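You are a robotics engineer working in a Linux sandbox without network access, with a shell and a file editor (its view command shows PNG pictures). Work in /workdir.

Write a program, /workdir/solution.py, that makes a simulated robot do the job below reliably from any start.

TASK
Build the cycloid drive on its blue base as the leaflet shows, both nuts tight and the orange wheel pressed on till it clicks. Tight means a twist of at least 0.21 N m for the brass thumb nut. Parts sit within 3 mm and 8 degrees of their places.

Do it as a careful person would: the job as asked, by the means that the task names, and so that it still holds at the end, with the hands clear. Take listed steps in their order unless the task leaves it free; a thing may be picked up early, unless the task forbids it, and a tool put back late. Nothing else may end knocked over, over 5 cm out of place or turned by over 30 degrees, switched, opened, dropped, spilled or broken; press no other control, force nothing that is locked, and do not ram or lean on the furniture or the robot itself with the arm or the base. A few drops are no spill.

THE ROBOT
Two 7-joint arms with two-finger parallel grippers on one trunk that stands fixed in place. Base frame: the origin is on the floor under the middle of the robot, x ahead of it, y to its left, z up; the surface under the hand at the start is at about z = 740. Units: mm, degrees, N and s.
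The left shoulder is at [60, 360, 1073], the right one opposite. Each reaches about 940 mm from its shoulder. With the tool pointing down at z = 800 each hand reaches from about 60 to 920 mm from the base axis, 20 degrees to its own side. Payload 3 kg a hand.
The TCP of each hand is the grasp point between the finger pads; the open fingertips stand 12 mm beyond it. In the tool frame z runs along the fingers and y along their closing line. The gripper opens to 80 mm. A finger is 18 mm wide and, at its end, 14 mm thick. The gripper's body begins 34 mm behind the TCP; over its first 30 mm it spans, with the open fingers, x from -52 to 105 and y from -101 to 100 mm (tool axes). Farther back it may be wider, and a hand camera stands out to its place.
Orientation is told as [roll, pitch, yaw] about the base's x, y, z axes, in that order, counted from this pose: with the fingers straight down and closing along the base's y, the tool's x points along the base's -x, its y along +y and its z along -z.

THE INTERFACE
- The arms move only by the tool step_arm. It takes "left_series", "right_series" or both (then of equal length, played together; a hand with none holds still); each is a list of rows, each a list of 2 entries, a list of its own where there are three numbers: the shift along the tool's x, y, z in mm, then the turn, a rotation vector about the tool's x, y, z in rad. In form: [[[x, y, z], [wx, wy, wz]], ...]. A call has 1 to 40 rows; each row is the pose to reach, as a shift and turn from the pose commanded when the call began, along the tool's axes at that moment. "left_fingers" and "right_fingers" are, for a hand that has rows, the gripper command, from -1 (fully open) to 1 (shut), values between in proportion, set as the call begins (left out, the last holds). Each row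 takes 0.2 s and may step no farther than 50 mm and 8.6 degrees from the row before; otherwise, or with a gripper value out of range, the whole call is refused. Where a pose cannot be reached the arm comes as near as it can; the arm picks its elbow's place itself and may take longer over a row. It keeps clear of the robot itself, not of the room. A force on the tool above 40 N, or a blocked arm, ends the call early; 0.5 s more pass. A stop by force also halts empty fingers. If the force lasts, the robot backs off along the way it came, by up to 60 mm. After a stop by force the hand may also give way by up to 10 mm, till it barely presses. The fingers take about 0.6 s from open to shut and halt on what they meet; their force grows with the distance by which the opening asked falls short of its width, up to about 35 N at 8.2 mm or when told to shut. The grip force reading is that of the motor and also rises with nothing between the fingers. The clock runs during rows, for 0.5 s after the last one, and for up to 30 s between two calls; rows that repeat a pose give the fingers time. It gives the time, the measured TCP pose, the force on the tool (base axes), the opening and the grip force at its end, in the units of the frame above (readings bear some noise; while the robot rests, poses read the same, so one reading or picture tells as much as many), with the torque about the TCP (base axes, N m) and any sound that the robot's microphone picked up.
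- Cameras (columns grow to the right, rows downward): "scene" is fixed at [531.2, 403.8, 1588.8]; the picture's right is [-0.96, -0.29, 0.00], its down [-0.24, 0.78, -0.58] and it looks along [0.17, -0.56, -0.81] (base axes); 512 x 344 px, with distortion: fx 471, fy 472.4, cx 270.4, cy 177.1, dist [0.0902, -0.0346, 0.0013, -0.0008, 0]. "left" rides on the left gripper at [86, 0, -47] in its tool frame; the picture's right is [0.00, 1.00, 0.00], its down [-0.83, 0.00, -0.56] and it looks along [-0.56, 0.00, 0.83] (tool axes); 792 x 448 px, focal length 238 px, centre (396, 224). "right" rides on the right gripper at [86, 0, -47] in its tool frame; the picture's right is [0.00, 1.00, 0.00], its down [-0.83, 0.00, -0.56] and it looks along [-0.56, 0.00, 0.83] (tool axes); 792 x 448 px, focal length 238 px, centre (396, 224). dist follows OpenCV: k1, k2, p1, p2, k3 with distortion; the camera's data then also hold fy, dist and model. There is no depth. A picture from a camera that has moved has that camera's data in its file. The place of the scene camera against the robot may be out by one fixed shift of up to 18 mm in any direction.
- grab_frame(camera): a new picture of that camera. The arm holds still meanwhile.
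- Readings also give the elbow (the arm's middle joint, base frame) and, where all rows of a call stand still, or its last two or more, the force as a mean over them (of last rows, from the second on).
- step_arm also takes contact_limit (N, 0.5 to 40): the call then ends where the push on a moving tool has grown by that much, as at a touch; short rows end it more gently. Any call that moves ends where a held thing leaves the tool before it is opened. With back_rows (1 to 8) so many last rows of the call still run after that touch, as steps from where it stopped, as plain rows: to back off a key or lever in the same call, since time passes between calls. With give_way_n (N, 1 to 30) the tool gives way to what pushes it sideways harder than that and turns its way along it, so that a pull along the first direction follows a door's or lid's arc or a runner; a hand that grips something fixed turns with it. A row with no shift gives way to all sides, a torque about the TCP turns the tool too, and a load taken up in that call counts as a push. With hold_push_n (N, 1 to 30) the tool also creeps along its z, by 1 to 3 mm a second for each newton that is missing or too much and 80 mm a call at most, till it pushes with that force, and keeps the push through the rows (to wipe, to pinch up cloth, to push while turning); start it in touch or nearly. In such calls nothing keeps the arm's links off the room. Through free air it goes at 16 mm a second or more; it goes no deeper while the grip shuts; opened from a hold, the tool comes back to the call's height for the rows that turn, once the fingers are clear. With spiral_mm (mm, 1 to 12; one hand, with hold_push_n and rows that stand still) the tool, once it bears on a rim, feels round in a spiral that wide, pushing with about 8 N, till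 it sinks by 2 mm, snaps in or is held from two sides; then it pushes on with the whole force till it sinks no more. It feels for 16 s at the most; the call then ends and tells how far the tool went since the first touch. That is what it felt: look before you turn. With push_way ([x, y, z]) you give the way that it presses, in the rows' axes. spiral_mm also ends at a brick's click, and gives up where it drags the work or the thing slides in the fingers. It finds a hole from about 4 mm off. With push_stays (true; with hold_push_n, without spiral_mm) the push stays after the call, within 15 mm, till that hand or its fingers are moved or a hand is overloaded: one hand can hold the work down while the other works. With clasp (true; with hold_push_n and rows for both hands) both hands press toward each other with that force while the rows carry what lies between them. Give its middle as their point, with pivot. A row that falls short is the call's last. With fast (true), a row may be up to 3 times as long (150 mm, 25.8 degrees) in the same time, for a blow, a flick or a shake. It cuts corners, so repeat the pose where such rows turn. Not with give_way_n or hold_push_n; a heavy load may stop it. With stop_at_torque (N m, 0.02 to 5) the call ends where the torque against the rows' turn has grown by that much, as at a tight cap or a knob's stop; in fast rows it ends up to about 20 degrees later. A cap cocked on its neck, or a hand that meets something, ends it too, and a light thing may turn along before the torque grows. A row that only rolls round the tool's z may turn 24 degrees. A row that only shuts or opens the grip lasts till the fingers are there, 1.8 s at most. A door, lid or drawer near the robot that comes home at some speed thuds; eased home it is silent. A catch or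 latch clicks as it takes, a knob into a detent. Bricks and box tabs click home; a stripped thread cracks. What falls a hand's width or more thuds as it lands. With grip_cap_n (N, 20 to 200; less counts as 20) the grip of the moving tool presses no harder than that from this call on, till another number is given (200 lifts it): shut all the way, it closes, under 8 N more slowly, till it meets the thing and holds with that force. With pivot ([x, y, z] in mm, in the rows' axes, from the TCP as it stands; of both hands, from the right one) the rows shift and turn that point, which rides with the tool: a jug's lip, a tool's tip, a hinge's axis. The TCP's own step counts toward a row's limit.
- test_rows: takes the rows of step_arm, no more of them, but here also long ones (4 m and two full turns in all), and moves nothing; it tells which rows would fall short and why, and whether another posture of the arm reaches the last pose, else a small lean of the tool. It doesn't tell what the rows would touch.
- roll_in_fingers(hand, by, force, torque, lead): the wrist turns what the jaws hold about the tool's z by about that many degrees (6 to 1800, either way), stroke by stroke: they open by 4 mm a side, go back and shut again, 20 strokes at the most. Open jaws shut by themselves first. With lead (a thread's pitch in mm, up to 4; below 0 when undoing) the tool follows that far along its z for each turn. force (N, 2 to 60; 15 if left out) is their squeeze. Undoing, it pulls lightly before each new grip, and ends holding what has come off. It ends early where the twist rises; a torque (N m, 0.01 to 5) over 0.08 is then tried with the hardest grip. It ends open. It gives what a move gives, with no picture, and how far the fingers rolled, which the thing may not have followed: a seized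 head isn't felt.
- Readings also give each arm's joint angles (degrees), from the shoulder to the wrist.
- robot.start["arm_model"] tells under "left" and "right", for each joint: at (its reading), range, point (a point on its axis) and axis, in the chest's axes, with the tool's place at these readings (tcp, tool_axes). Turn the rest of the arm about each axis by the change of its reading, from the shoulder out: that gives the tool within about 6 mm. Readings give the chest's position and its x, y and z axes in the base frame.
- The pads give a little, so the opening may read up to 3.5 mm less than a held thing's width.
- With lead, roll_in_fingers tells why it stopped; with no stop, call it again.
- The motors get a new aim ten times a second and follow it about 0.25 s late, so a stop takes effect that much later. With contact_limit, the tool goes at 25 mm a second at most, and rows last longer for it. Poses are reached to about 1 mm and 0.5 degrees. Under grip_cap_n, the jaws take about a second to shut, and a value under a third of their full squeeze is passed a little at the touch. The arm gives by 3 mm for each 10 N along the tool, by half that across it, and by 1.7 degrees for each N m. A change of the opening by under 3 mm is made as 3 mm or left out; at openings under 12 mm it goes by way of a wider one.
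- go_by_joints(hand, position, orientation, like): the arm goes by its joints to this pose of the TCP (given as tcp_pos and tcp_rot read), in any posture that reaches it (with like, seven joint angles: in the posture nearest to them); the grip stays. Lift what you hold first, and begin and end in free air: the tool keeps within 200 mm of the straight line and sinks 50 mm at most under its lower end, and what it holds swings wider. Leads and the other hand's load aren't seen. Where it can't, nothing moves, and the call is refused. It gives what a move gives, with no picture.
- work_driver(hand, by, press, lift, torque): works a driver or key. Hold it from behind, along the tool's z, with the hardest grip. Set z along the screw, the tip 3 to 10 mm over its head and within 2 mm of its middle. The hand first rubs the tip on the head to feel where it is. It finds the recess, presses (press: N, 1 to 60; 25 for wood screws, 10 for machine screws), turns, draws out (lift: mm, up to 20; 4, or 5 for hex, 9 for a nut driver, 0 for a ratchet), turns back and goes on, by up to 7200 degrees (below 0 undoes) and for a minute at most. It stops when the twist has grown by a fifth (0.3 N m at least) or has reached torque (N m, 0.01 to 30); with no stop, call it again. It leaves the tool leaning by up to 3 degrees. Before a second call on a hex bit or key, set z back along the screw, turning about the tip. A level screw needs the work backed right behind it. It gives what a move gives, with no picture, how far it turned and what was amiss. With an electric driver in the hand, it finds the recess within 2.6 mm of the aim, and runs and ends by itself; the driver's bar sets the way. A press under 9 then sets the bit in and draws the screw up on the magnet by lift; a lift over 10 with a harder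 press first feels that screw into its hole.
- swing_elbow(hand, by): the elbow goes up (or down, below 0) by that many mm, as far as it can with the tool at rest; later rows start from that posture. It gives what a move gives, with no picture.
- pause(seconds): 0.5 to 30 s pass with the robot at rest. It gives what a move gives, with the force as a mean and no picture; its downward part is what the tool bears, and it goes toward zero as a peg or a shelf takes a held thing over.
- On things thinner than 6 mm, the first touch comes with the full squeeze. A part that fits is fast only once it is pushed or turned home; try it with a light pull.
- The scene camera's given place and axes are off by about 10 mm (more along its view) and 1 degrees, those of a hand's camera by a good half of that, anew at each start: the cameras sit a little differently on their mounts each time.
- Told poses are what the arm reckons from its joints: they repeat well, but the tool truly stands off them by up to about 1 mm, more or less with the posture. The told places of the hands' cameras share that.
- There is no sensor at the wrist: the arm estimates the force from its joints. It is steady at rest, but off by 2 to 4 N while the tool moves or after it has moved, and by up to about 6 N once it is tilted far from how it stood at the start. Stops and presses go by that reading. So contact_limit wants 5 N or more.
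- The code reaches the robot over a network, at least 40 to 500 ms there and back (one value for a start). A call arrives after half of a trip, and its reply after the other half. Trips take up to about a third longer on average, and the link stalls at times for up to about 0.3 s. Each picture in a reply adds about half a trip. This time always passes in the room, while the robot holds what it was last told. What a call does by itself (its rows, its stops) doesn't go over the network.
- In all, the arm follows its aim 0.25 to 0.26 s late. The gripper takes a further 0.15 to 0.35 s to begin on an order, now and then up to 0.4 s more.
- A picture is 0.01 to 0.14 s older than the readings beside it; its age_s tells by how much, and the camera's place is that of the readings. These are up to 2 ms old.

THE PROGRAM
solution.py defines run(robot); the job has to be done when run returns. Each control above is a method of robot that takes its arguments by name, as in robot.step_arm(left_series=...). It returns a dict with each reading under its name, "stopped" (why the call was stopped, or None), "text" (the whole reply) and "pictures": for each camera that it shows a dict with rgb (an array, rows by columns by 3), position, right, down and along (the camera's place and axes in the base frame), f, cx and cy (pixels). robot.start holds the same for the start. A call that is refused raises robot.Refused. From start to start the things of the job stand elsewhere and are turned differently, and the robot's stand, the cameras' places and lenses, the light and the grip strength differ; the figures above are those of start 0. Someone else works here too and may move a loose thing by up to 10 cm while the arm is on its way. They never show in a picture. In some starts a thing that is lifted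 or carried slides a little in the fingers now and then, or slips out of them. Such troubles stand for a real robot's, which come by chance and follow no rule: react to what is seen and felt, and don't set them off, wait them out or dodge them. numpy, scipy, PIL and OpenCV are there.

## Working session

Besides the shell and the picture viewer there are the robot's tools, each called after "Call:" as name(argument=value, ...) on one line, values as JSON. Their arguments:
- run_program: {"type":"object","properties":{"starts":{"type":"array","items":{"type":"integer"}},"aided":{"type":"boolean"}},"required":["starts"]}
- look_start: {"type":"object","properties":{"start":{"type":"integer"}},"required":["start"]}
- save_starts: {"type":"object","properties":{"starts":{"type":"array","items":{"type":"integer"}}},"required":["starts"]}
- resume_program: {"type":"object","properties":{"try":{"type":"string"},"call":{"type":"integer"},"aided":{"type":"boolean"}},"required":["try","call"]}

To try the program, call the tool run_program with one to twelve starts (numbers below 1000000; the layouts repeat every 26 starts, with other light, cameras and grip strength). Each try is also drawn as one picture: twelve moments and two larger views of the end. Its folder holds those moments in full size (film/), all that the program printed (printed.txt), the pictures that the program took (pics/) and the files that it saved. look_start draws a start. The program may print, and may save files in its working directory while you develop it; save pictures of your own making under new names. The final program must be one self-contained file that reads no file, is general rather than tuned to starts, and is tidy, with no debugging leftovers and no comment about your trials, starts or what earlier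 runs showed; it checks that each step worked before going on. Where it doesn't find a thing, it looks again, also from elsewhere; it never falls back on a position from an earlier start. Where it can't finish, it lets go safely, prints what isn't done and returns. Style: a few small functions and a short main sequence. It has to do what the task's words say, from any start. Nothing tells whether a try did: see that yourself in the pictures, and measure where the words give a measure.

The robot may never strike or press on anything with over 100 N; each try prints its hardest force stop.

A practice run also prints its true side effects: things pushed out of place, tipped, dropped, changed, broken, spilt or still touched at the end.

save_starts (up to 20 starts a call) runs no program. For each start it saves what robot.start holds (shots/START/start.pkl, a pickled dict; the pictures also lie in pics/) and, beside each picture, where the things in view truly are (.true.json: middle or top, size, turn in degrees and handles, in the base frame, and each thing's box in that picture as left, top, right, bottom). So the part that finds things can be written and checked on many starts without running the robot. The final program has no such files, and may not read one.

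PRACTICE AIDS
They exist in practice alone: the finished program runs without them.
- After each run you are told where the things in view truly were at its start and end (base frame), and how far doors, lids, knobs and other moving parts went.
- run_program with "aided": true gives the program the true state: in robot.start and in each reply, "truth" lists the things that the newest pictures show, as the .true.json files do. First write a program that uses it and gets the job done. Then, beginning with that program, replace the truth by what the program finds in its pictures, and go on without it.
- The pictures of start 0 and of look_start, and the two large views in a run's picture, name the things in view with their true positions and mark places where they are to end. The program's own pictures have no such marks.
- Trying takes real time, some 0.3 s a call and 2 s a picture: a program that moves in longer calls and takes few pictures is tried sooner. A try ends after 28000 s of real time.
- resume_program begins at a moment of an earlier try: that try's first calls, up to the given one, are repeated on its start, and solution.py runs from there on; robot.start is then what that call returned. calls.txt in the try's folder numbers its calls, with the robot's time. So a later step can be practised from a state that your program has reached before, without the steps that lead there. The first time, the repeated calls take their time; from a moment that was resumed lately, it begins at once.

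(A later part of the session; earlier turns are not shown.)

```bash
cd /workdir && grep -n -A40 "MOUNT lobed" runs/017_start7/log.txt | cut -c1-200 | head -50; echo; grep -n -A200 "MOUNT nut" runs/017_start16/log.txt | cut -c1-260 | sed -n '1,75p'
```

```text
341:# MOUNT lobed disc [3.44 0.2  0.  ]
342-# plan right <lobed disc [ 819.59 -275.5   745.82] -21.1 s0.97> [ 818.42 -274.69  745.82] 0 0.00 0.00 0.00
343-240 499.1 r travel 4 {'fast': 1, 'fingers': -0.25} [819.2, -276.3, 902.5] [0.3, 0.1, -0.2] F [-2.6, -2.2, 1.5] Tz -0.13 o 49.6 0.1 
344-241 501.0 r look_closely 4  [819.2, -275.7, 830.0] [0.0, 0.1, -0.2] F [-2.0, -0.3, 1.1] Tz -0.04 o 49.6 0.1 
345-242 shot 41 look_closely 
346-# close <lobed disc [ 819.48 -275.57  745.82] -20.9 s0.93> [-0.11 -0.07 -0.  ]
347-243 504.0 r pick 4  [819.7, -276.1, 782.1] [0.0, 0.1, -0.3] F [-1.8, -1.2, 1.5] Tz -0.02 o 49.6 0.1 
348-244 505.9 r pick 4 {'contact': 9} [819.2, -275.6, 767.4] [0.0, 0.0, -0.2] F [-2.3, -1.1, 0.0] Tz -0.05 o 49.6 0.2 
349-245 508.1 r take 1 {'fingers': 1.0} [819.2, -275.6, 767.4] [0.0, 0.1, 0.1] F [-1.7, -0.5, 0.9] Tz -0.08 o 38.4 29.8 
350-246 510.1 r rise 5  [818.8, -276.1, 901.3] [0.0, 0.2, 0.1] F [-2.5, -2.8, -0.8] Tz -0.05 o 38.4 29.6 
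351-247 511.4 r travel 1  [818.0, -274.5, 902.4] [0.0, 0.0, 0.1] F [-1.5, -2.4, -0.9] Tz -0.16 o 38.4 29.5 
352-248 513.2 r set_down 4  [818.2, -274.9, 781.8] [0.0, 0.0, 0.1] F [-2.8, -1.6, 0.5] Tz -0.01 o 38.4 30.2 
353-249 515.2 r set_down 4 {'contact': 6} [818.0, -275.2, 767.5] [0.0, 0.1, 0.1] F [-1.6, -1.6, 3.7] Tz -0.01 o 38.4 30.1 
354-250 517.2 r release 1 {'fingers': -0.2} [818.0, -275.1, 767.4] [0.0, 0.1, 0.1] F [-0.7, -0.9, 0.8] Tz -0.04 o 48.6 0.0 
355-251 519.1 r rise 4  [817.7, -274.6, 901.3] [0.0, 0.1, 0.1] F [-1.5, -0.8, 0.2] Tz -0.08 o 48.6 0.1 
356-# plan right <lobed disc [ 818.42 -274.69  745.82] -20.9 s0.00> [ 818.42 -274.69  745.82] 0 0.00 0.00 0.00
357-252 520.5 r travel 1 {'fast': 1, 'fingers': -0.25} [817.6, -274.6, 901.7] [0.0, 0.1, 0.1] F [-1.7, 0.5, 2.2] Tz -0.07 o 48.6 0.1 
358-253 522.5 r look_closely 4  [818.0, -274.4, 830.2] [0.0, 0.1, 0.1] F [-0.2, -0.7, 0.2] Tz -0.13 o 48.6 0.0 
359-254 shot 42 look_closely 
360-# close <lobed disc [ 818.5  -275.04  745.82] -21.1 s0.96> [ 0.08 -0.34 -0.  ]
361-255 525.6 r pick 4  [818.8, -275.2, 781.9] [0.0, 0.1, 0.1] F [-3.0, -2.2, 1.7] Tz -0.05 o 48.6 0.0 
362-256 527.5 r pick 4 {'contact': 9} [818.6, -275.3, 767.6] [0.0, 0.1, 0.1] F [-0.8, -1.5, 1.8] Tz 0.01 o 48.6 0.0 
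363-257 529.8 r take 1 {'fingers': 1.0} [818.7, -275.1, 767.9] [0.0, 0.0, 0.1] F [-0.2, -1.0, 2.2] Tz -0.02 o 38.4 30.4 
364-258 531.8 r rise 5  [818.1, -275.0, 901.5] [0.0, -0.2, 0.1] F [-0.4, -1.3, 1.1] Tz -0.09 o 38.4 29.9 
365-259 533.0 r travel 1  [818.2, -275.0, 901.7] [0.0, -0.2, 0.1] F [-1.4, -1.2, 1.5] Tz -0.04 o 38.4 29.5 
366-260 534.8 r set_down 4  [819.3, -274.7, 781.9] [0.0, -0.3, 0.1] F [-2.7, -2.5, 0.1] Tz -0.11 o 38.4 29.9 
367-261 537.0 r set_down 4 {'contact': 6} [819.0, -274.5, 767.6] [0.0, -0.2, 0.1] F [-2.9, -3.1, 2.9] Tz -0.06 o 38.4 30.3 ["stopped in row 4 (right hand): the force on the tool changed by as much as 
368-262 538.8 r release 1 {'fingers': -0.2} [819.0, -274.5, 767.6] [0.0, -0.2, 0.1] F [-2.9, -3.0, 2.1] Tz -0.04 o 48.6 0.0 
369-263 540.6 r rise 4  [818.3, -275.7, 901.3] [0.0, -0.2, 0.1] F [-0.9, -1.3, 0.6] Tz -0.05 o 48.6 0.1 
370-# plan right <lobed disc [ 818.42 -274.69  745.82] -21.1 s0.00> [ 818.42 -274.69  745.82] 0 0.00 0.00 0.00
371-264 542.2 r travel 1 {'fast': 1, 'fingers': -0.25} [818.3, -275.3, 901.4] [0.0, -0.2, 0.1] F [-1.9, -1.1, 1.0] Tz -0.07 o 48.6 0.0 
372-265 544.1 r look_closely 4  [817.4, -275.0, 829.4] [0.0, -0.2, 0.1] F [-1.3, -1.4, 0.3] Tz -0.06 o 48.6 0.1 
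373-266 shot 43 look_closely 
374-# close <lobed disc [ 818.82 -274.63  745.82] -21.1 s0.89> [ 0.4   0.06 -0.  ]
375-267 547.1 r pick 4  [818.9, -275.2, 781.8] [0.0, -0.2, 0.1] F [-3.1, -1.5, 1.0] Tz -0.07 o 48.6 0.0 
376-268 549.0 r pick 4 {'contact': 9} [818.9, -274.5, 768.1] [0.0, -0.2, 0.1] F [-1.8, -1.2, 0.1] Tz -0.11 o 48.6 0.1 
377-269 551.1 r take 1 {'fingers': 1.0} [818.8, -274.5, 767.7] [0.0, -0.2, 0.1] F [-1.5, -1.4, 0.1] Tz -0.07 o 38.4 29.8 
378-270 553.2 r rise 5  [818.7, -274.8, 902.0] [0.0, -0.2, 0.1] F [-3.0, -2.0, -0.6] Tz -0.19 o 38.4 30.0 
379-271 554.4 r travel 1  [818.8, -274.6, 902.0] [0.0, -0.2, 0.1] F [-2.4, -1.9, -0.2] Tz -0.18 o 38.4 30.2 
380-272 556.2 r set_down 4  [818.8, -274.8, 781.8] [0.0, -0.3, 0.1] F [-2.0, -1.7, 1.5] Tz -0.14 o 38.4 29.3 
381-273 558.4 r set_down 4 {'contact': 6} [818.9, -275.0, 767.7] [0.0, -0.2, 0.1] F [-1.0, -2.8, 2.8] Tz -0.08 o 38.4 29.8 ["stopped in row 4 (right hand): the force on the tool changed by as much as 

365:# MOUNT nut [  0.  -70.   33.5]
366-# plan right <nut [630.24 -99.79 746.03] 0.0 s0.99> [ 789.66 -345.02  835.18] 0 0.00 96.00 2.08
367-231 378.0 r travel 4 {'fast': 1, 'fingers': 0.05} [630.5, -100.4, 902.7] [0.0, 0.1, 0.2] F [0.5, 0.2, 0.1] Tz -0.03 o 38.0 0.1 
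368-232 380.4 r look_closely 4  [630.4, -99.7, 823.0] [0.0, 0.1, 0.2] F [0.4, -0.2, 1.0] Tz -0.04 o 38.0 0.0 
369-233 shot 51 look_closely 
370-# close <nut [ 629.13 -100.34  746.03] 0.0 s0.89> [-1.11 -0.55 -0.  ]
371-234 382.6 r pick 4  [629.2, -100.0, 779.1] [0.0, 0.1, 0.2] F [0.7, -0.2, 0.5] Tz -0.02 o 38.0 0.1 
372-235 384.4 r pick 5 {'contact': 9} [629.1, -100.1, 760.9] [0.0, 0.1, -0.3] F [0.4, 0.8, 1.0] Tz 0.0 o 38.0 0.0 
373-236 385.7 r take 1 {'fingers': 1.0} [629.0, -100.2, 760.9] [0.0, 0.1, -0.3] F [0.2, 0.6, 1.3] Tz -0.02 o 26.8 30.7 
374-237 387.7 r rise 5  [629.3, -100.0, 902.8] [0.0, 0.1, -0.4] F [0.5, -0.1, 0.7] Tz -0.07 o 26.8 30.9 
375-238 390.7 r travel 11 {'fast': 1} [788.2, -345.9, 901.2] [-0.2, -0.2, 95.8] F [0.2, 0.9, -0.3] Tz -0.1 o 26.8 31.0 
376-239 shot 52 insert ('TRUE', 'nut', [(array([ 0.81,  0.77, -1.83]), [28.0, 27.0, 15.0], -84.0)], np.float64(96.1))
377-# hold <nut [ 788.29 -345.85  883.4 ] 96.1 s0.62> [-0.09 -0.09 -2.93] 0.00
378-# base <base [ 789.26 -275.32  795.96] 0.1 s0.54> [-0.51 -0.3   0.28]
379-240 393.1 r insert 4  [789.2, -345.2, 863.1] [0.1, 0.1, 95.7] F [0.2, 0.7, 0.7] Tz 0.01 o 26.8 31.1 
380-241 394.5 r insert 3 {'contact': 8} [789.8, -345.9, 852.7] [0.1, 0.1, 95.7] F [1.0, -0.4, 1.9] Tz 0.07 o 26.8 31.2 
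381-# insert 0 -0.37 [ 0.45 -0.45 -0.37]
382-242 397.1 r screw_down 9 {'stop_at': 0.3, 'fast': 1} [789.7, -344.5, 852.1] [0.1, 0.2, -100.3] F [0.2, 2.6, 1.4] Tz -0.04 o 26.8 31.1 
383-243 398.8 r release 1 {'fingers': 0.1} [789.8, -345.6, 850.7] [0.1, 0.2, -99.8] F [0.4, -0.3, -0.5] Tz -0.08 o 35.6 0.0 
384-244 402.2 r screw_down 13 {'fast': 1} [790.0, -345.3, 851.1] [0.0, 0.0, -155.6] F [0.7, 0.1, 0.4] Tz -0.04 o 35.6 0.1 
385-245 403.6 r screw_down 1 {'fingers': 1.0} [789.8, -345.1, 850.9] [0.0, 0.0, -156.1] F [0.0, 0.3, 0.4] Tz 0.01 o 27.2 30.6 
386-246 407.0 r screw_down 13 {'stop_at': 0.3, 'fast': 1} [789.7, -345.2, 850.3] [0.1, 0.0, -100.0] F [0.6, 0.8, -1.0] Tz -0.05 o 26.8 30.7 
387-247 408.4 r release 1 {'fingers': 0.1} [789.8, -345.3, 850.4] [0.1, 0.0, -100.0] F [0.8, -0.2, -0.9] Tz -0.02 o 36.0 0.0 
388-248 411.9 r screw_down 13 {'fast': 1} [789.9, -345.6, 850.2] [0.1, 0.0, -155.5] F [0.7, 0.3, 0.4] Tz -0.07 o 36.0 0.0 
389-249 413.2 r screw_down 1 {'fingers': 1.0} [789.8, -345.2, 850.1] [0.0, 0.0, -156.0] F [0.1, 0.8, 0.5] Tz -0.05 o 27.2 31.0 
390-250 416.6 r screw_down 13 {'stop_at': 0.3, 'fast': 1} [789.6, -345.4, 849.1] [0.0, -0.1, -100.1] F [-0.1, 1.3, 0.4] Tz -0.09 o 27.2 30.9 
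391-251 418.0 r release 1 {'fingers': 0.1} [789.7, -345.5, 849.1] [0.0, -0.1, -99.9] F [0.4, 0.6, 0.3] Tz -0.06 o 36.0 0.1 
392-252 421.4 r screw_down 13 {'fast': 1} [789.2, -345.8, 849.1] [0.0, -0.1, -155.4] F [0.1, -0.2, 0.4] Tz -0.17 o 36.0 0.1 
393-253 422.8 r screw_down 1 {'fingers': 1.0} [789.2, -345.6, 849.4] [0.0, -0.1, -155.8] F [0.4, -0.1, 0.8] Tz -0.16 o 27.2 31.1 
394-254 427.9 r screw_down 13 {'stop_at': 0.3, 'fast': 1} [789.5, -345.9, 848.5] [0.0, -0.1, -100.1] F [0.9, 0.3, 1.2] Tz -0.06 o 27.2 30.8 
395-255 429.3 r release 1 {'fingers': 0.1} [789.5, -346.0, 848.5] [0.0, -0.1, -100.0] F [1.1, 0.5, 1.1] Tz -0.09 o 36.4 0.1 
396-256 432.7 r screw_down 13 {'fast': 1} [790.0, -345.7, 848.6] [-0.1, -0.2, -155.5] F [-0.3, 0.3, 1.6] Tz -0.05 o 36.4 0.0 
397-257 434.1 r screw_down 1 {'fingers': 1.0} [789.9, -345.2, 848.3] [-0.2, -0.2, -155.9] F [0.0, -0.1, 1.9] Tz -0.07 o 27.2 31.1 
398-258 437.9 r screw_down 13 {'stop_at': 0.3, 'fast': 1} [789.7, -345.1, 847.3] [0.1, 0.2, -100.2] F [-0.2, 0.8, 0.0] Tz -0.03 o 27.2 30.5 
399-259 439.8 r release 1 {'fingers': 0.1} [789.7, -345.2, 847.4] [0.2, 0.2, -100.1] F [0.6, 0.0, -0.2] Tz -0.01 o 36.0 0.1 
400-260 443.2 r screw_down 13 {'fast': 1} [789.1, -345.5, 847.9] [0.0, 0.3, -155.4] F [-0.1, 0.8, -0.3] Tz -0.06 o 36.0 0.0 
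401-261 444.6 r screw_down 1 {'fingers': 1.0} [789.2, -345.5, 847.8] [-0.1, 0.3, -155.9] F [0.8, 0.8, -0.2] Tz -0.09 o 26.8 30.5 
402-262 448.4 r screw_down 13 {'stop_at': 0.3, 'fast': 1} [789.6, -345.9, 846.8] [0.1, 0.1, -100.2] F [0.1, -0.7, 0.6] Tz -0.1 o 26.8 31.1 
403-263 449.8 r release 1 {'fingers': 0.1} [789.7, -346.0, 846.8] [0.1, 0.1, -100.1] F [-0.1, -0.9, 0.7] Tz -0.07 o 36.0 0.1 
404-264 453.2 r screw_down 13 {'fast': 1} [790.0, -345.4, 846.9] [0.0, -0.1, -155.5] F [0.3, 0.9, -0.1] Tz -0.09 o 36.0 0.1 
405-265 454.8 r screw_down 1 {'fingers': 1.0} [790.1, -345.4, 847.2] [0.0, 0.0, -156.0] F [0.1, 0.9, 0.6] Tz -0.05 o 26.8 30.9 
406-266 458.2 r screw_down 13 {'stop_at': 0.3, 'fast': 1} [789.6, -345.2, 846.2] [0.2, 0.0, -100.2] F [-0.9, 1.4, 1.6] Tz -0.01 o 26.8 31.1 
407-267 459.6 r release 1 {'fingers': 0.1} [789.5, -345.3, 846.2] [0.2, 0.0, -100.0] F [-0.2, 0.4, 1.0] Tz 0.01 o 36.0 0.1 
408-268 463.0 r screw_down 13 {'fast': 1} [789.2, -345.4, 846.5] [0.0, -0.1, -155.4] F [0.9, 0.6, -0.2] Tz -0.18 o 36.0 0.0 
409-269 464.4 r screw_down 1 {'fingers': 1.0} [789.3, -345.6, 846.3] [0.0, -0.1, -155.8] F [1.6, 0.1, 0.1] Tz -0.16 o 27.2 30.6 
410-270 467.0 r screw_down 13 {'stop_at': 0.3, 'fast': 1} [789.6, -345.1, 845.9] [0.0, -0.2, 81.8] F [0.4, -0.7, 0.5] Tz -0.09 o 27.2 31.4 ['stopped in row 6 (right hand): the torque grew by the amount asked; the commanded pose is now the measured one']
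411-271 468.8 r release 1 {'fingers': 0.1} [789.6, -345.0, 845.9] [0.0, -0.2, 81.8] F [0.4, 0.0, 0.1] Tz -0.13 o 36.0 0.0 
412-272 470.8 r screw_down 6 {'fast': 1} [789.8, -345.9, 845.1] [0.1, -0.3, -155.8] F [0.0, 0.0, 0.3] Tz -0.04 o 36.0 0.0 
413-273 472.2 r screw_down 1 {'fingers': 1.0} [789.3, -345.7, 845.4] [0.1, -0.3, -156.3] F [0.5, -0.7, 0.6] Tz -0.06 o 27.2 31.1 
414-274 473.2 r wring 1  [789.4, -345.7, 845.4] [0.1, -0.3, -159.8] F [0.3, -1.3, 0.6] Tz 0.19 o 27.2 30.5 
415-275 474.2 r wring 1  [789.5, -345.6, 845.4] [0.1, -0.3, -163.8] F [0.8, -0.8, 0.4] Tz 0.08 o 27.2 31.3 
416-276 475.2 r wring 1  [789.3, -345.7, 845.3] [0.0, -0.4, -167.9] F [0.0, 0.6, 0.2] Tz 0.06 o 26.8 31.0 
417-277 476.2 r wring 1  [789.3, -345.7, 845.3] [0.0, -0.4, -171.9] F [0.0, 0.0, 0.8] Tz 0.21 o 26.8 31.2 
418-278 477.2 r wring 1  [789.3, -345.6, 845.3] [0.0, -0.4, -175.6] F [0.6, -0.6, 0.2] Tz 0.25 o 26.8 30.6 
419-279 478.2 r wring 1  [789.3, -345.6, 845.3] [-0.1, -0.4, -179.8] F [0.4, 0.0, -0.1] Tz 0.22 o 26.8 30.9 
420-280 479.2 r wring 1  [789.3, -345.6, 845.3] [-0.1, -0.4, 176.4] F [0.1, 1.1, -0.5] Tz 0.1 o 27.2 31.4 
421-281 480.6 r release 1 {'fingers': 0.1} [789.3, -345.6, 845.4] [-0.1, -0.4, 175.7] F [-0.2, 0.3, -0.7] Tz -0.18 o 36.0 0.0 
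422-# wring [0.19, 0.08, 0.06, 0.21, 0.25, 0.22, 0.1] -0.18
423-282 481.8 r screw_down 2 {'fast': 1} [789.5, -345.6, 845.5] [0.1, -0.4, -155.8] F [1.2, 0.2, 1.4] Tz -0.19 o 36.0 0.2 
424-283 483.2 r screw_down 1 {'fingers': 1.0} [789.4, -345.6, 845.1] [0.0, -0.4, -156.1] F [1.2, 0.0, 1.3] Tz -0.18 o 27.2 30.9 
425-284 484.5 r screw_down 13 {'stop_at': 0.3, 'fast': 1} [789.2, -345.6, 845.0] [-0.1, -0.6, 178.2] F [-2.5, -0.6, 0.4] Tz -0.02 o 26.8 30.7 ['stopped in row 3 (right hand): the torque grew by the amount asked; the commanded pose is now the measured one']
426-285 485.9 r release 1 {'fingers': 0.1} [789.2, -345.6, 844.9] [0.0, -0.6, 178.2] F [-0.5, 0.1, 0.3] Tz -0.09 o 36.0 0.0 
427-286 487.1 r screw_down 2 {'fast': 1} [789.4, -345.8, 844.3] [0.1, -0.6, -155.7] F [-0.4, 0.4, 0.9] Tz -0.03 o 36.0 0.0 
428-287 488.5 r screw_down 1 {'fingers': 1.0} [789.3, -345.6, 845.0] [0.1, -0.5, -156.1] F [-2.4, 0.5, 1.5] Tz 0.01 o 26.8 30.9 
429-288 489.5 r wring 1  [789.3, -345.6, 845.0] [-0.1, -0.6, -159.7] F [-0.2, -0.4, 0.4] Tz 0.15 o 26.8 31.3 
430-289 490.5 r wring 1  [789.4, -345.6, 845.0] [-0.1, -0.6, -163.7] F [-0.4, -0.3, 0.3] Tz 0.01 o 26.8 30.5 
431-290 491.5 r wring 1  [789.2, -345.7, 845.0] [-0.2, -0.6, -167.9] F [-0.1, 0.5, -0.1] Tz 0.02 o 26.8 30.8 
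432-291 492.5 r wring 1  [789.2, -345.7, 845.0] [-0.2, -0.6, -171.6] F [0.3, 0.2, -0.3] Tz 0.14 o 26.8 31.4 
433-292 493.5 r wring 1  [789.2, -345.6, 845.0] [-0.1, -0.6, -175.6] F [0.5, -0.5, 0.0] Tz 0.18 o 26.8 30.2 
434-293 494.5 r wring 1  [789.2, -345.6, 845.0] [-0.1, -0.6, -179.6] F [0.6, -0.2, -0.6] Tz 0.27 o 26.8 31.2 
435-294 495.5 r wring 1  [789.2, -345.6, 845.0] [-0.1, -0.6, 176.4] F [1.4, -0.2, -0.6] Tz 0.17 o 27.2 30.9 
436-295 496.9 r release 1 {'fingers': 0.1} [789.2, -345.6, 845.0] [-0.2, -0.6, 175.8] F [0.8, -0.5, -0.4] Tz 0.0 o 36.0 0.1 
437-# wring [0.15, 0.01, 0.02, 0.14, 0.18, 0.27, 0.17] 0.00
438-296 498.1 r screw_down 2 {'fast': 1} [789.5, -345.4, 844.4] [-0.1, -0.5, -155.7] F [0.9, -0.5, 0.7] Tz -0.03 o 36.0 0.1 
439-297 499.5 r screw_down 1 {'fingers': 1.0} [789.5, -345.4, 844.4] [-0.1, -0.5, -156.0] F [0.3, -1.1, 0.9] Tz -0.02 o 27.2 31.1 
```

```bash
cd /workdir && for r in 016_start0 016_start1 016_start3 016_start8 017_start2 017_start11 017_start15 017_start16 017_start18 017_start19 017_start20 017_start21; do echo $r $(grep -m1 " take " runs/$r/log.txt | awk '{print $NF}'); grep -E "# wring|MOUNT nut" runs/$r/log.txt | cut -c1-100 | sed 's/# MOUNT nut.*/--/' | tr '\n' ' ' | sed 's/# wring//g; s/, / /g'; echo; done; grep -B3 -A12 -m1 -E "^392 " runs/017_start15/log.txt | cut -c1-330
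```

```text
016_start0 34.7
--  [0.23 0.22 0.29 0.15 0.12 0.1 0.06] 0.02  [0.04 0.01 0.27 0.31 0.35 0.1 0.05] -0.11 --  [0.01 0.19 0.29 0.2 0.09 0.01 -0.1] -0.15  [0.11 0.1 0.11] -0.07  [0.21 0.34 0.35 0.25 0.13 0.07 0.13] -0.08 
016_start1 39.7
--  [0.29 0.29 0.13 0.12 0.25 0.49 0.32] -0.06 --  [0.09 -0.03 0.0] -0.19  [0.12 -0.19 0.06] -0.07  [0.02 0.29 0.22 0.42 0.37 0.29 0.24] -0.02 
016_start3 31.3
--  [-0.03 -0.09 -0.09] -0.09  [0.21 0.19 0.08 0.02 -0.06 -0.07 0.19] 0.00  [0.21 0.43 0.43 0.41 0.25 0.08 -0.1] -0.13 --  [-0.23 -0.14 -0.19] -0.16  [0.15 -0.04 -0.15 0.02 0.2 0.2 0.17] 0.08  [0.14 0.04 0.05] 0.03  [0.16 0.39 0.12 0.02 0.13 0.28 0.08] -0.12 
016_start8 31.0
--  [0.18 0.11 0.09 -0.03 -0.1 0.2 0.28] 0.00  [0.07 0.09 0.12] -0.04  [0.18 0.07 -0.02 -0.12 -0.09 0.21 0.25] -0.05  [0.1 0.15 0.17 0.29 0.26 0.34 0.26] -0.01 --  [0.07 0.21 0.22 0.17 0.19 -0.03 -0.02] -0.04  [0.09 0.27 0.44 0.35 0.32 0.28 0.16] 0.06 
017_start2 39.2
--  [0.16 0.27 0.2 0.2 0.02 -0.09 0.15] -0.12  [0.09 0.19 0.17 0.16 0.09 0.3 0.27] -0.04 --  [0.15 0.03 0.2 0.19 0.26 0.24 0.25] 0.03  [0.21 0.17 0.3 0.24 0.2 0.18 0.16] -0.04  [0.13 0.11 0.03] -0.05  [0.32 0.37 0.26 0.38 0.39 0.38 0.2] 0.03 
017_start11 29.0
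--  [0.3 0.33 0.29 0.18 0.14 0.21 0.06] 0.02  [0.25 0.29 0.27 0.03 0.34 0.39 0.45] 0.15 --  [0.1 0.11 0.09] -0.02  [0.19 0.18 0.15 0.14 0.1 0.21 0.2] -0.04  [0.15 0.27 0.21 0.21 0.21 0.26 0.2] 0.09  [0.16 -0.11 0.27 0.27 0.25 0.3 0.32] 0.06  [0.26 0.32 0.36 0.15 0.21 0.24 0.13] -0.03 
017_start15 37.9
--  [0.13 0.24 0.27 0.27 0.24 0.17 0.08] -0.16  [0.29 0.14 0.1 0.18 0.32 0.25 0.29] -0.03 --  [0.07 0.08 0.03] -0.20  [0.24 0.18 0.04 0.02 0.2 0.44 0.39] -0.05 
017_start16 31.1
--  [0.19 0.08 0.06 0.21 0.25 0.22 0.1] -0.18  [0.15 0.01 0.02 0.14 0.18 0.27 0.17] 0.00  [0.23 0.18 0.11 0.14 -0.03 0.2 0.35] -0.02  [0.24 0.23 0.14 0.16 0.07 0.12 0.24] -0.06  [0.21 0.11 0.17 0.08 0.08 0.05 0.19] -0.08  [-0.02 0.07 0.11] -0.06  [0.17 0.25 -0.02 0.07 -0.01 0.18 0.28] -0.01  [-0.03 0.01 0.19 0.34 0.37 0.3 0.35] 0.07  [0.14 0.11 -0.01] -0.10  [0.18 0.19 0.11 0.1 0.03 0.22 0.32] -0.10  [0.25 0.22 0.18 -0.03 -0.07 0.08 0.29] -0.03  [0.07 0.12 0.14] -0.03  [0.11 0.03 -0.04] -0.17  [-0.02 0.11 0.07] -0.07 
017_start18 33.7
--  [0.1 0.06 0.1] 0.11  [0.25 0.13 0.05 0.26 0.12 0.23 0.11] 0.12  [0.23 0.16 0.1 0.1 -0.02 0.26 0.04] 0.06  [0.15 0.12 0.24 0.25 0.29 0.38 0.32] 0.12  [0.12 0.44 0.38 0.24 0.29 0.44 0.32] 0.29 --  [0.18 0.15 0.06 0.07 0.21 0.05 0.1] 0.12  [0.27 0.1 0.25 0.13 0.08 0.01 0.07] 0.10  [0.2 0.08 0.45 0.24 0.06 0.11 0.26] 0.25  [0.13 0.28 0.21 0.14 0.21 0.21 0.06] 0.28  [0.21 0.17 0.32 0.45 0.41 0.34 0.34] 0.09 
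017_start19 43.8
--  [0.02 0.08 0.24 0.03 0.11 0.23 0.02] 0.05  [-0.07 -0.05 0.03] 0.05  [0.36 0.53 0.4 0.36 0.23 0.22 0.44] 0.01 --  [0.28 0.55 0.43 0.35 0.29 0.26 0.12] -0.03 
017_start20 32.8
--  [0.26 0.11 0.06 0.02 0.1 0.05 0.12] 0.12  [0.33 0.41 0.39 0.37 0.24 0.15 0.29] 0.13  [0.23 0.51 0.35 0.26 0.18 0.17 0.17] 0.17 --  [0.17 0.11 0.08 0.13 0.13 0.24 0.1] 0.07  [0.1 0.12 0.12] 0.09  [0.17 0.36 0.4 0.43 0.34 0.07 0.11] 0.15  [0.26 0.25 0.47 0.43 0.37 0.32 0.22] 0.00 
017_start21 24.1
--  [0.25 0.1 0.12 0.12 0.27 0.38 0.21] -0.09 --  [0.16 0.21 0.33 0.3 0.32 0.38 0.22] 0.09  [0.23 0.1 0.1 0.2 0.32 0.22 0.21] 0.01  [0.24 0.31 0.28 0.06 0.27 0.32 0.4] 0.17  [0.22 0.26 0.14 0.12 0.29 0.38 0.21] 0.00 
# wring [0.13, 0.24, 0.27, 0.27, 0.24, 0.17, 0.08] -0.16
390 641.4 r screw_down 2 {'fast': 1} [790.9, -146.2, 844.3] [0.0, 0.1, -142.1] F [0.3, 1.0, 0.4] Tz -0.08 o 36.3 0.0 
391 642.5 r screw_down 1 {'fingers': 1.0} [790.4, -146.3, 844.0] [-0.1, 0.0, -142.3] F [-0.9, 1.6, 2.1] Tz 0.0 o 27.0 38.6 
392 643.6 r screw_down 13 {'stop_at': 0.3, 'fast': 1} [790.0, -146.5, 844.1] [0.0, -0.2, -156.2] F [1.1, 2.2, 0.9] Tz 0.12 o 26.7 38.0 ['stops so far: 1, the hardest at 40 N', 'stopped in row 2 (right hand): the force on the tool passed its limit at 40 N (the readings are from after the stop); the commanded pose is now the me']
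393 644.8 r release 1 {'fingers': 0.1} [790.0, -146.4, 844.1] [-0.1, -0.2, -156.4] F [1.5, 2.3, 0.7] Tz -0.09 o 35.6 0.0 ['stops so far: 1, the hardest at 40 N']
394 645.7 r screw_down 1 {'fast': 1} [790.5, -146.6, 844.2] [0.0, -0.2, -142.0] F [0.8, 0.3, 3.0] Tz 0.05 o 35.6 0.1 ['stops so far: 1, the hardest at 40 N']
395 647.0 r screw_down 1 {'fingers': 1.0} [790.2, -146.3, 844.3] [0.0, -0.2, -142.2] F [0.1, 1.7, 2.8] Tz -0.1 o 27.0 38.0 ['stops so far: 1, the hardest at 40 N']
396 647.9 r wring 1  [790.4, -146.2, 844.3] [0.0, -0.2, -145.9] F [-1.8, 0.3, 1.3] Tz 0.29 o 27.0 38.4 ['stops so far: 1, the hardest at 40 N']
397 648.8 r wring 1  [790.5, -146.2, 844.3] [0.0, -0.2, -150.1] F [0.0, 0.7, 2.1] Tz 0.14 o 27.0 38.1 ['stops so far: 1, the hardest at 40 N']
398 649.7 r wring 1  [790.5, -146.3, 844.3] [0.0, -0.2, -154.0] F [-0.5, 1.5, 1.7] Tz 0.1 o 26.7 37.8 ['stops so far: 1, the hardest at 40 N']
399 650.5 r wring 1  [790.4, -146.3, 844.3] [0.0, -0.2, -157.6] F [-1.7, 1.1, 1.2] Tz 0.18 o 26.7 38.3 ['stops so far: 1, the hardest at 40 N']
400 651.6 r wring 1  [790.4, -146.4, 844.3] [0.0, -0.2, -161.5] F [0.3, 0.6, 1.1] Tz 0.32 o 26.7 38.4 ['stops so far: 1, the hardest at 40 N']
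401 652.5 r wring 1  [790.4, -146.4, 844.3] [0.0, -0.2, -165.9] F [-2.6, -2.5, 2.3] Tz 0.25 o 27.0 38.0 ['stops so far: 1, the hardest at 40 N']
402 653.4 r wring 1  [790.4, -146.5, 844.3] [0.0, -0.3, -169.7] F [-0.4, 0.8, 1.4] Tz 0.29 o 27.0 37.9 ['stops so far: 1, the hardest at 40 N']
403 654.6 r release 1 {'fingers': 0.1} [790.7, -146.5, 844.3] [0.0, -0.3, -170.3] F [0.4, -0.1, 1.5] Tz -0.03 o 36.0 0.0 ['stops so far: 1, the hardest at 40 N']
# wring [0.29, 0.14, 0.1, 0.18, 0.32, 0.25, 0.29] -0.03
```

```bash
cd /workdir && grep -l roll_in runs/*/calls.txt; for f in $(grep -l roll_in runs/*/calls.txt); do grep roll_in $f | cut -c1-250; d=$(dirname $f); grep -i -E "roll|twist" $d/printed.txt | grep -v -i roller | cut -c1-420 | head -20; done; ls runs/017_start16; tail -3 runs/017_start16/calls.txt | cut -c1-200
```

```text
runs/011_start0/calls.txt
155 245.6 s roll_in_fingers
157 312.5 s roll_in_fingers
159 377.4 s roll_in_fingers
161 449.7 s roll_in_fingers
163 522.8 s roll_in_fingers
calls.txt
film
film.png
log.txt
pics
printed.txt
shots.pkl
solution.py
446 679.0 s step_arm
447 680.2 s step_arm
448 683.4 s step_arm
```

```bash
cd /workdir && grep -n -B3 -A10 roll_in runs/011_start0/solution.py | head -60; tail -40 runs/011_start0/printed.txt | cut -c1-520; for r in 012 013 014; do echo == $r; grep -i -E "Tz|twist|torque" runs/${r}_start0/printed.txt | tail -5 | cut -c1-200; done
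```

```text
53-    a.grip(w+8); a.z(HI,step=20); a.snap(tag+'_4')
54-HI=900
55-def roll(a,**kw):
56:    a.last=a.r.roll_in_fingers(hand=a.side,**kw); a.rep(f'roll {kw}')
57-def run(robot):
58-    a=Arm(robot,'right'); a.z(a.pos[2]-1,hold=2)
59-    for k in range(5):
60-        roll(a,by=360 if k==0 else 1800,force=15,torque=0.3,lead=1.0)
61-        near(a.snap(f'r{k}'),'brass thumb nut',(790,-195))
62-        if k and 'twist' in a.last['text'] and 'no stop' not in a.last['text'] and k>1: break
63-    a.z(HI)
64-    t=pick(a,'output wheel' if 0 else [t['name'] for t in a.go([635,-382,HI],att(90)) and a.snap('w') if 'wheel' in t['name']][0],(635,-382),90,13.5,47,'w')
65-    put(a,B[:2],0,80,50,47,'w')
66-    for f in (10,20,30):
ok
== 012
== 013
    st=turn(a,310,per=6,dz=0.86,stop_at_torque=0.3); show(a,'s')
== 014
```

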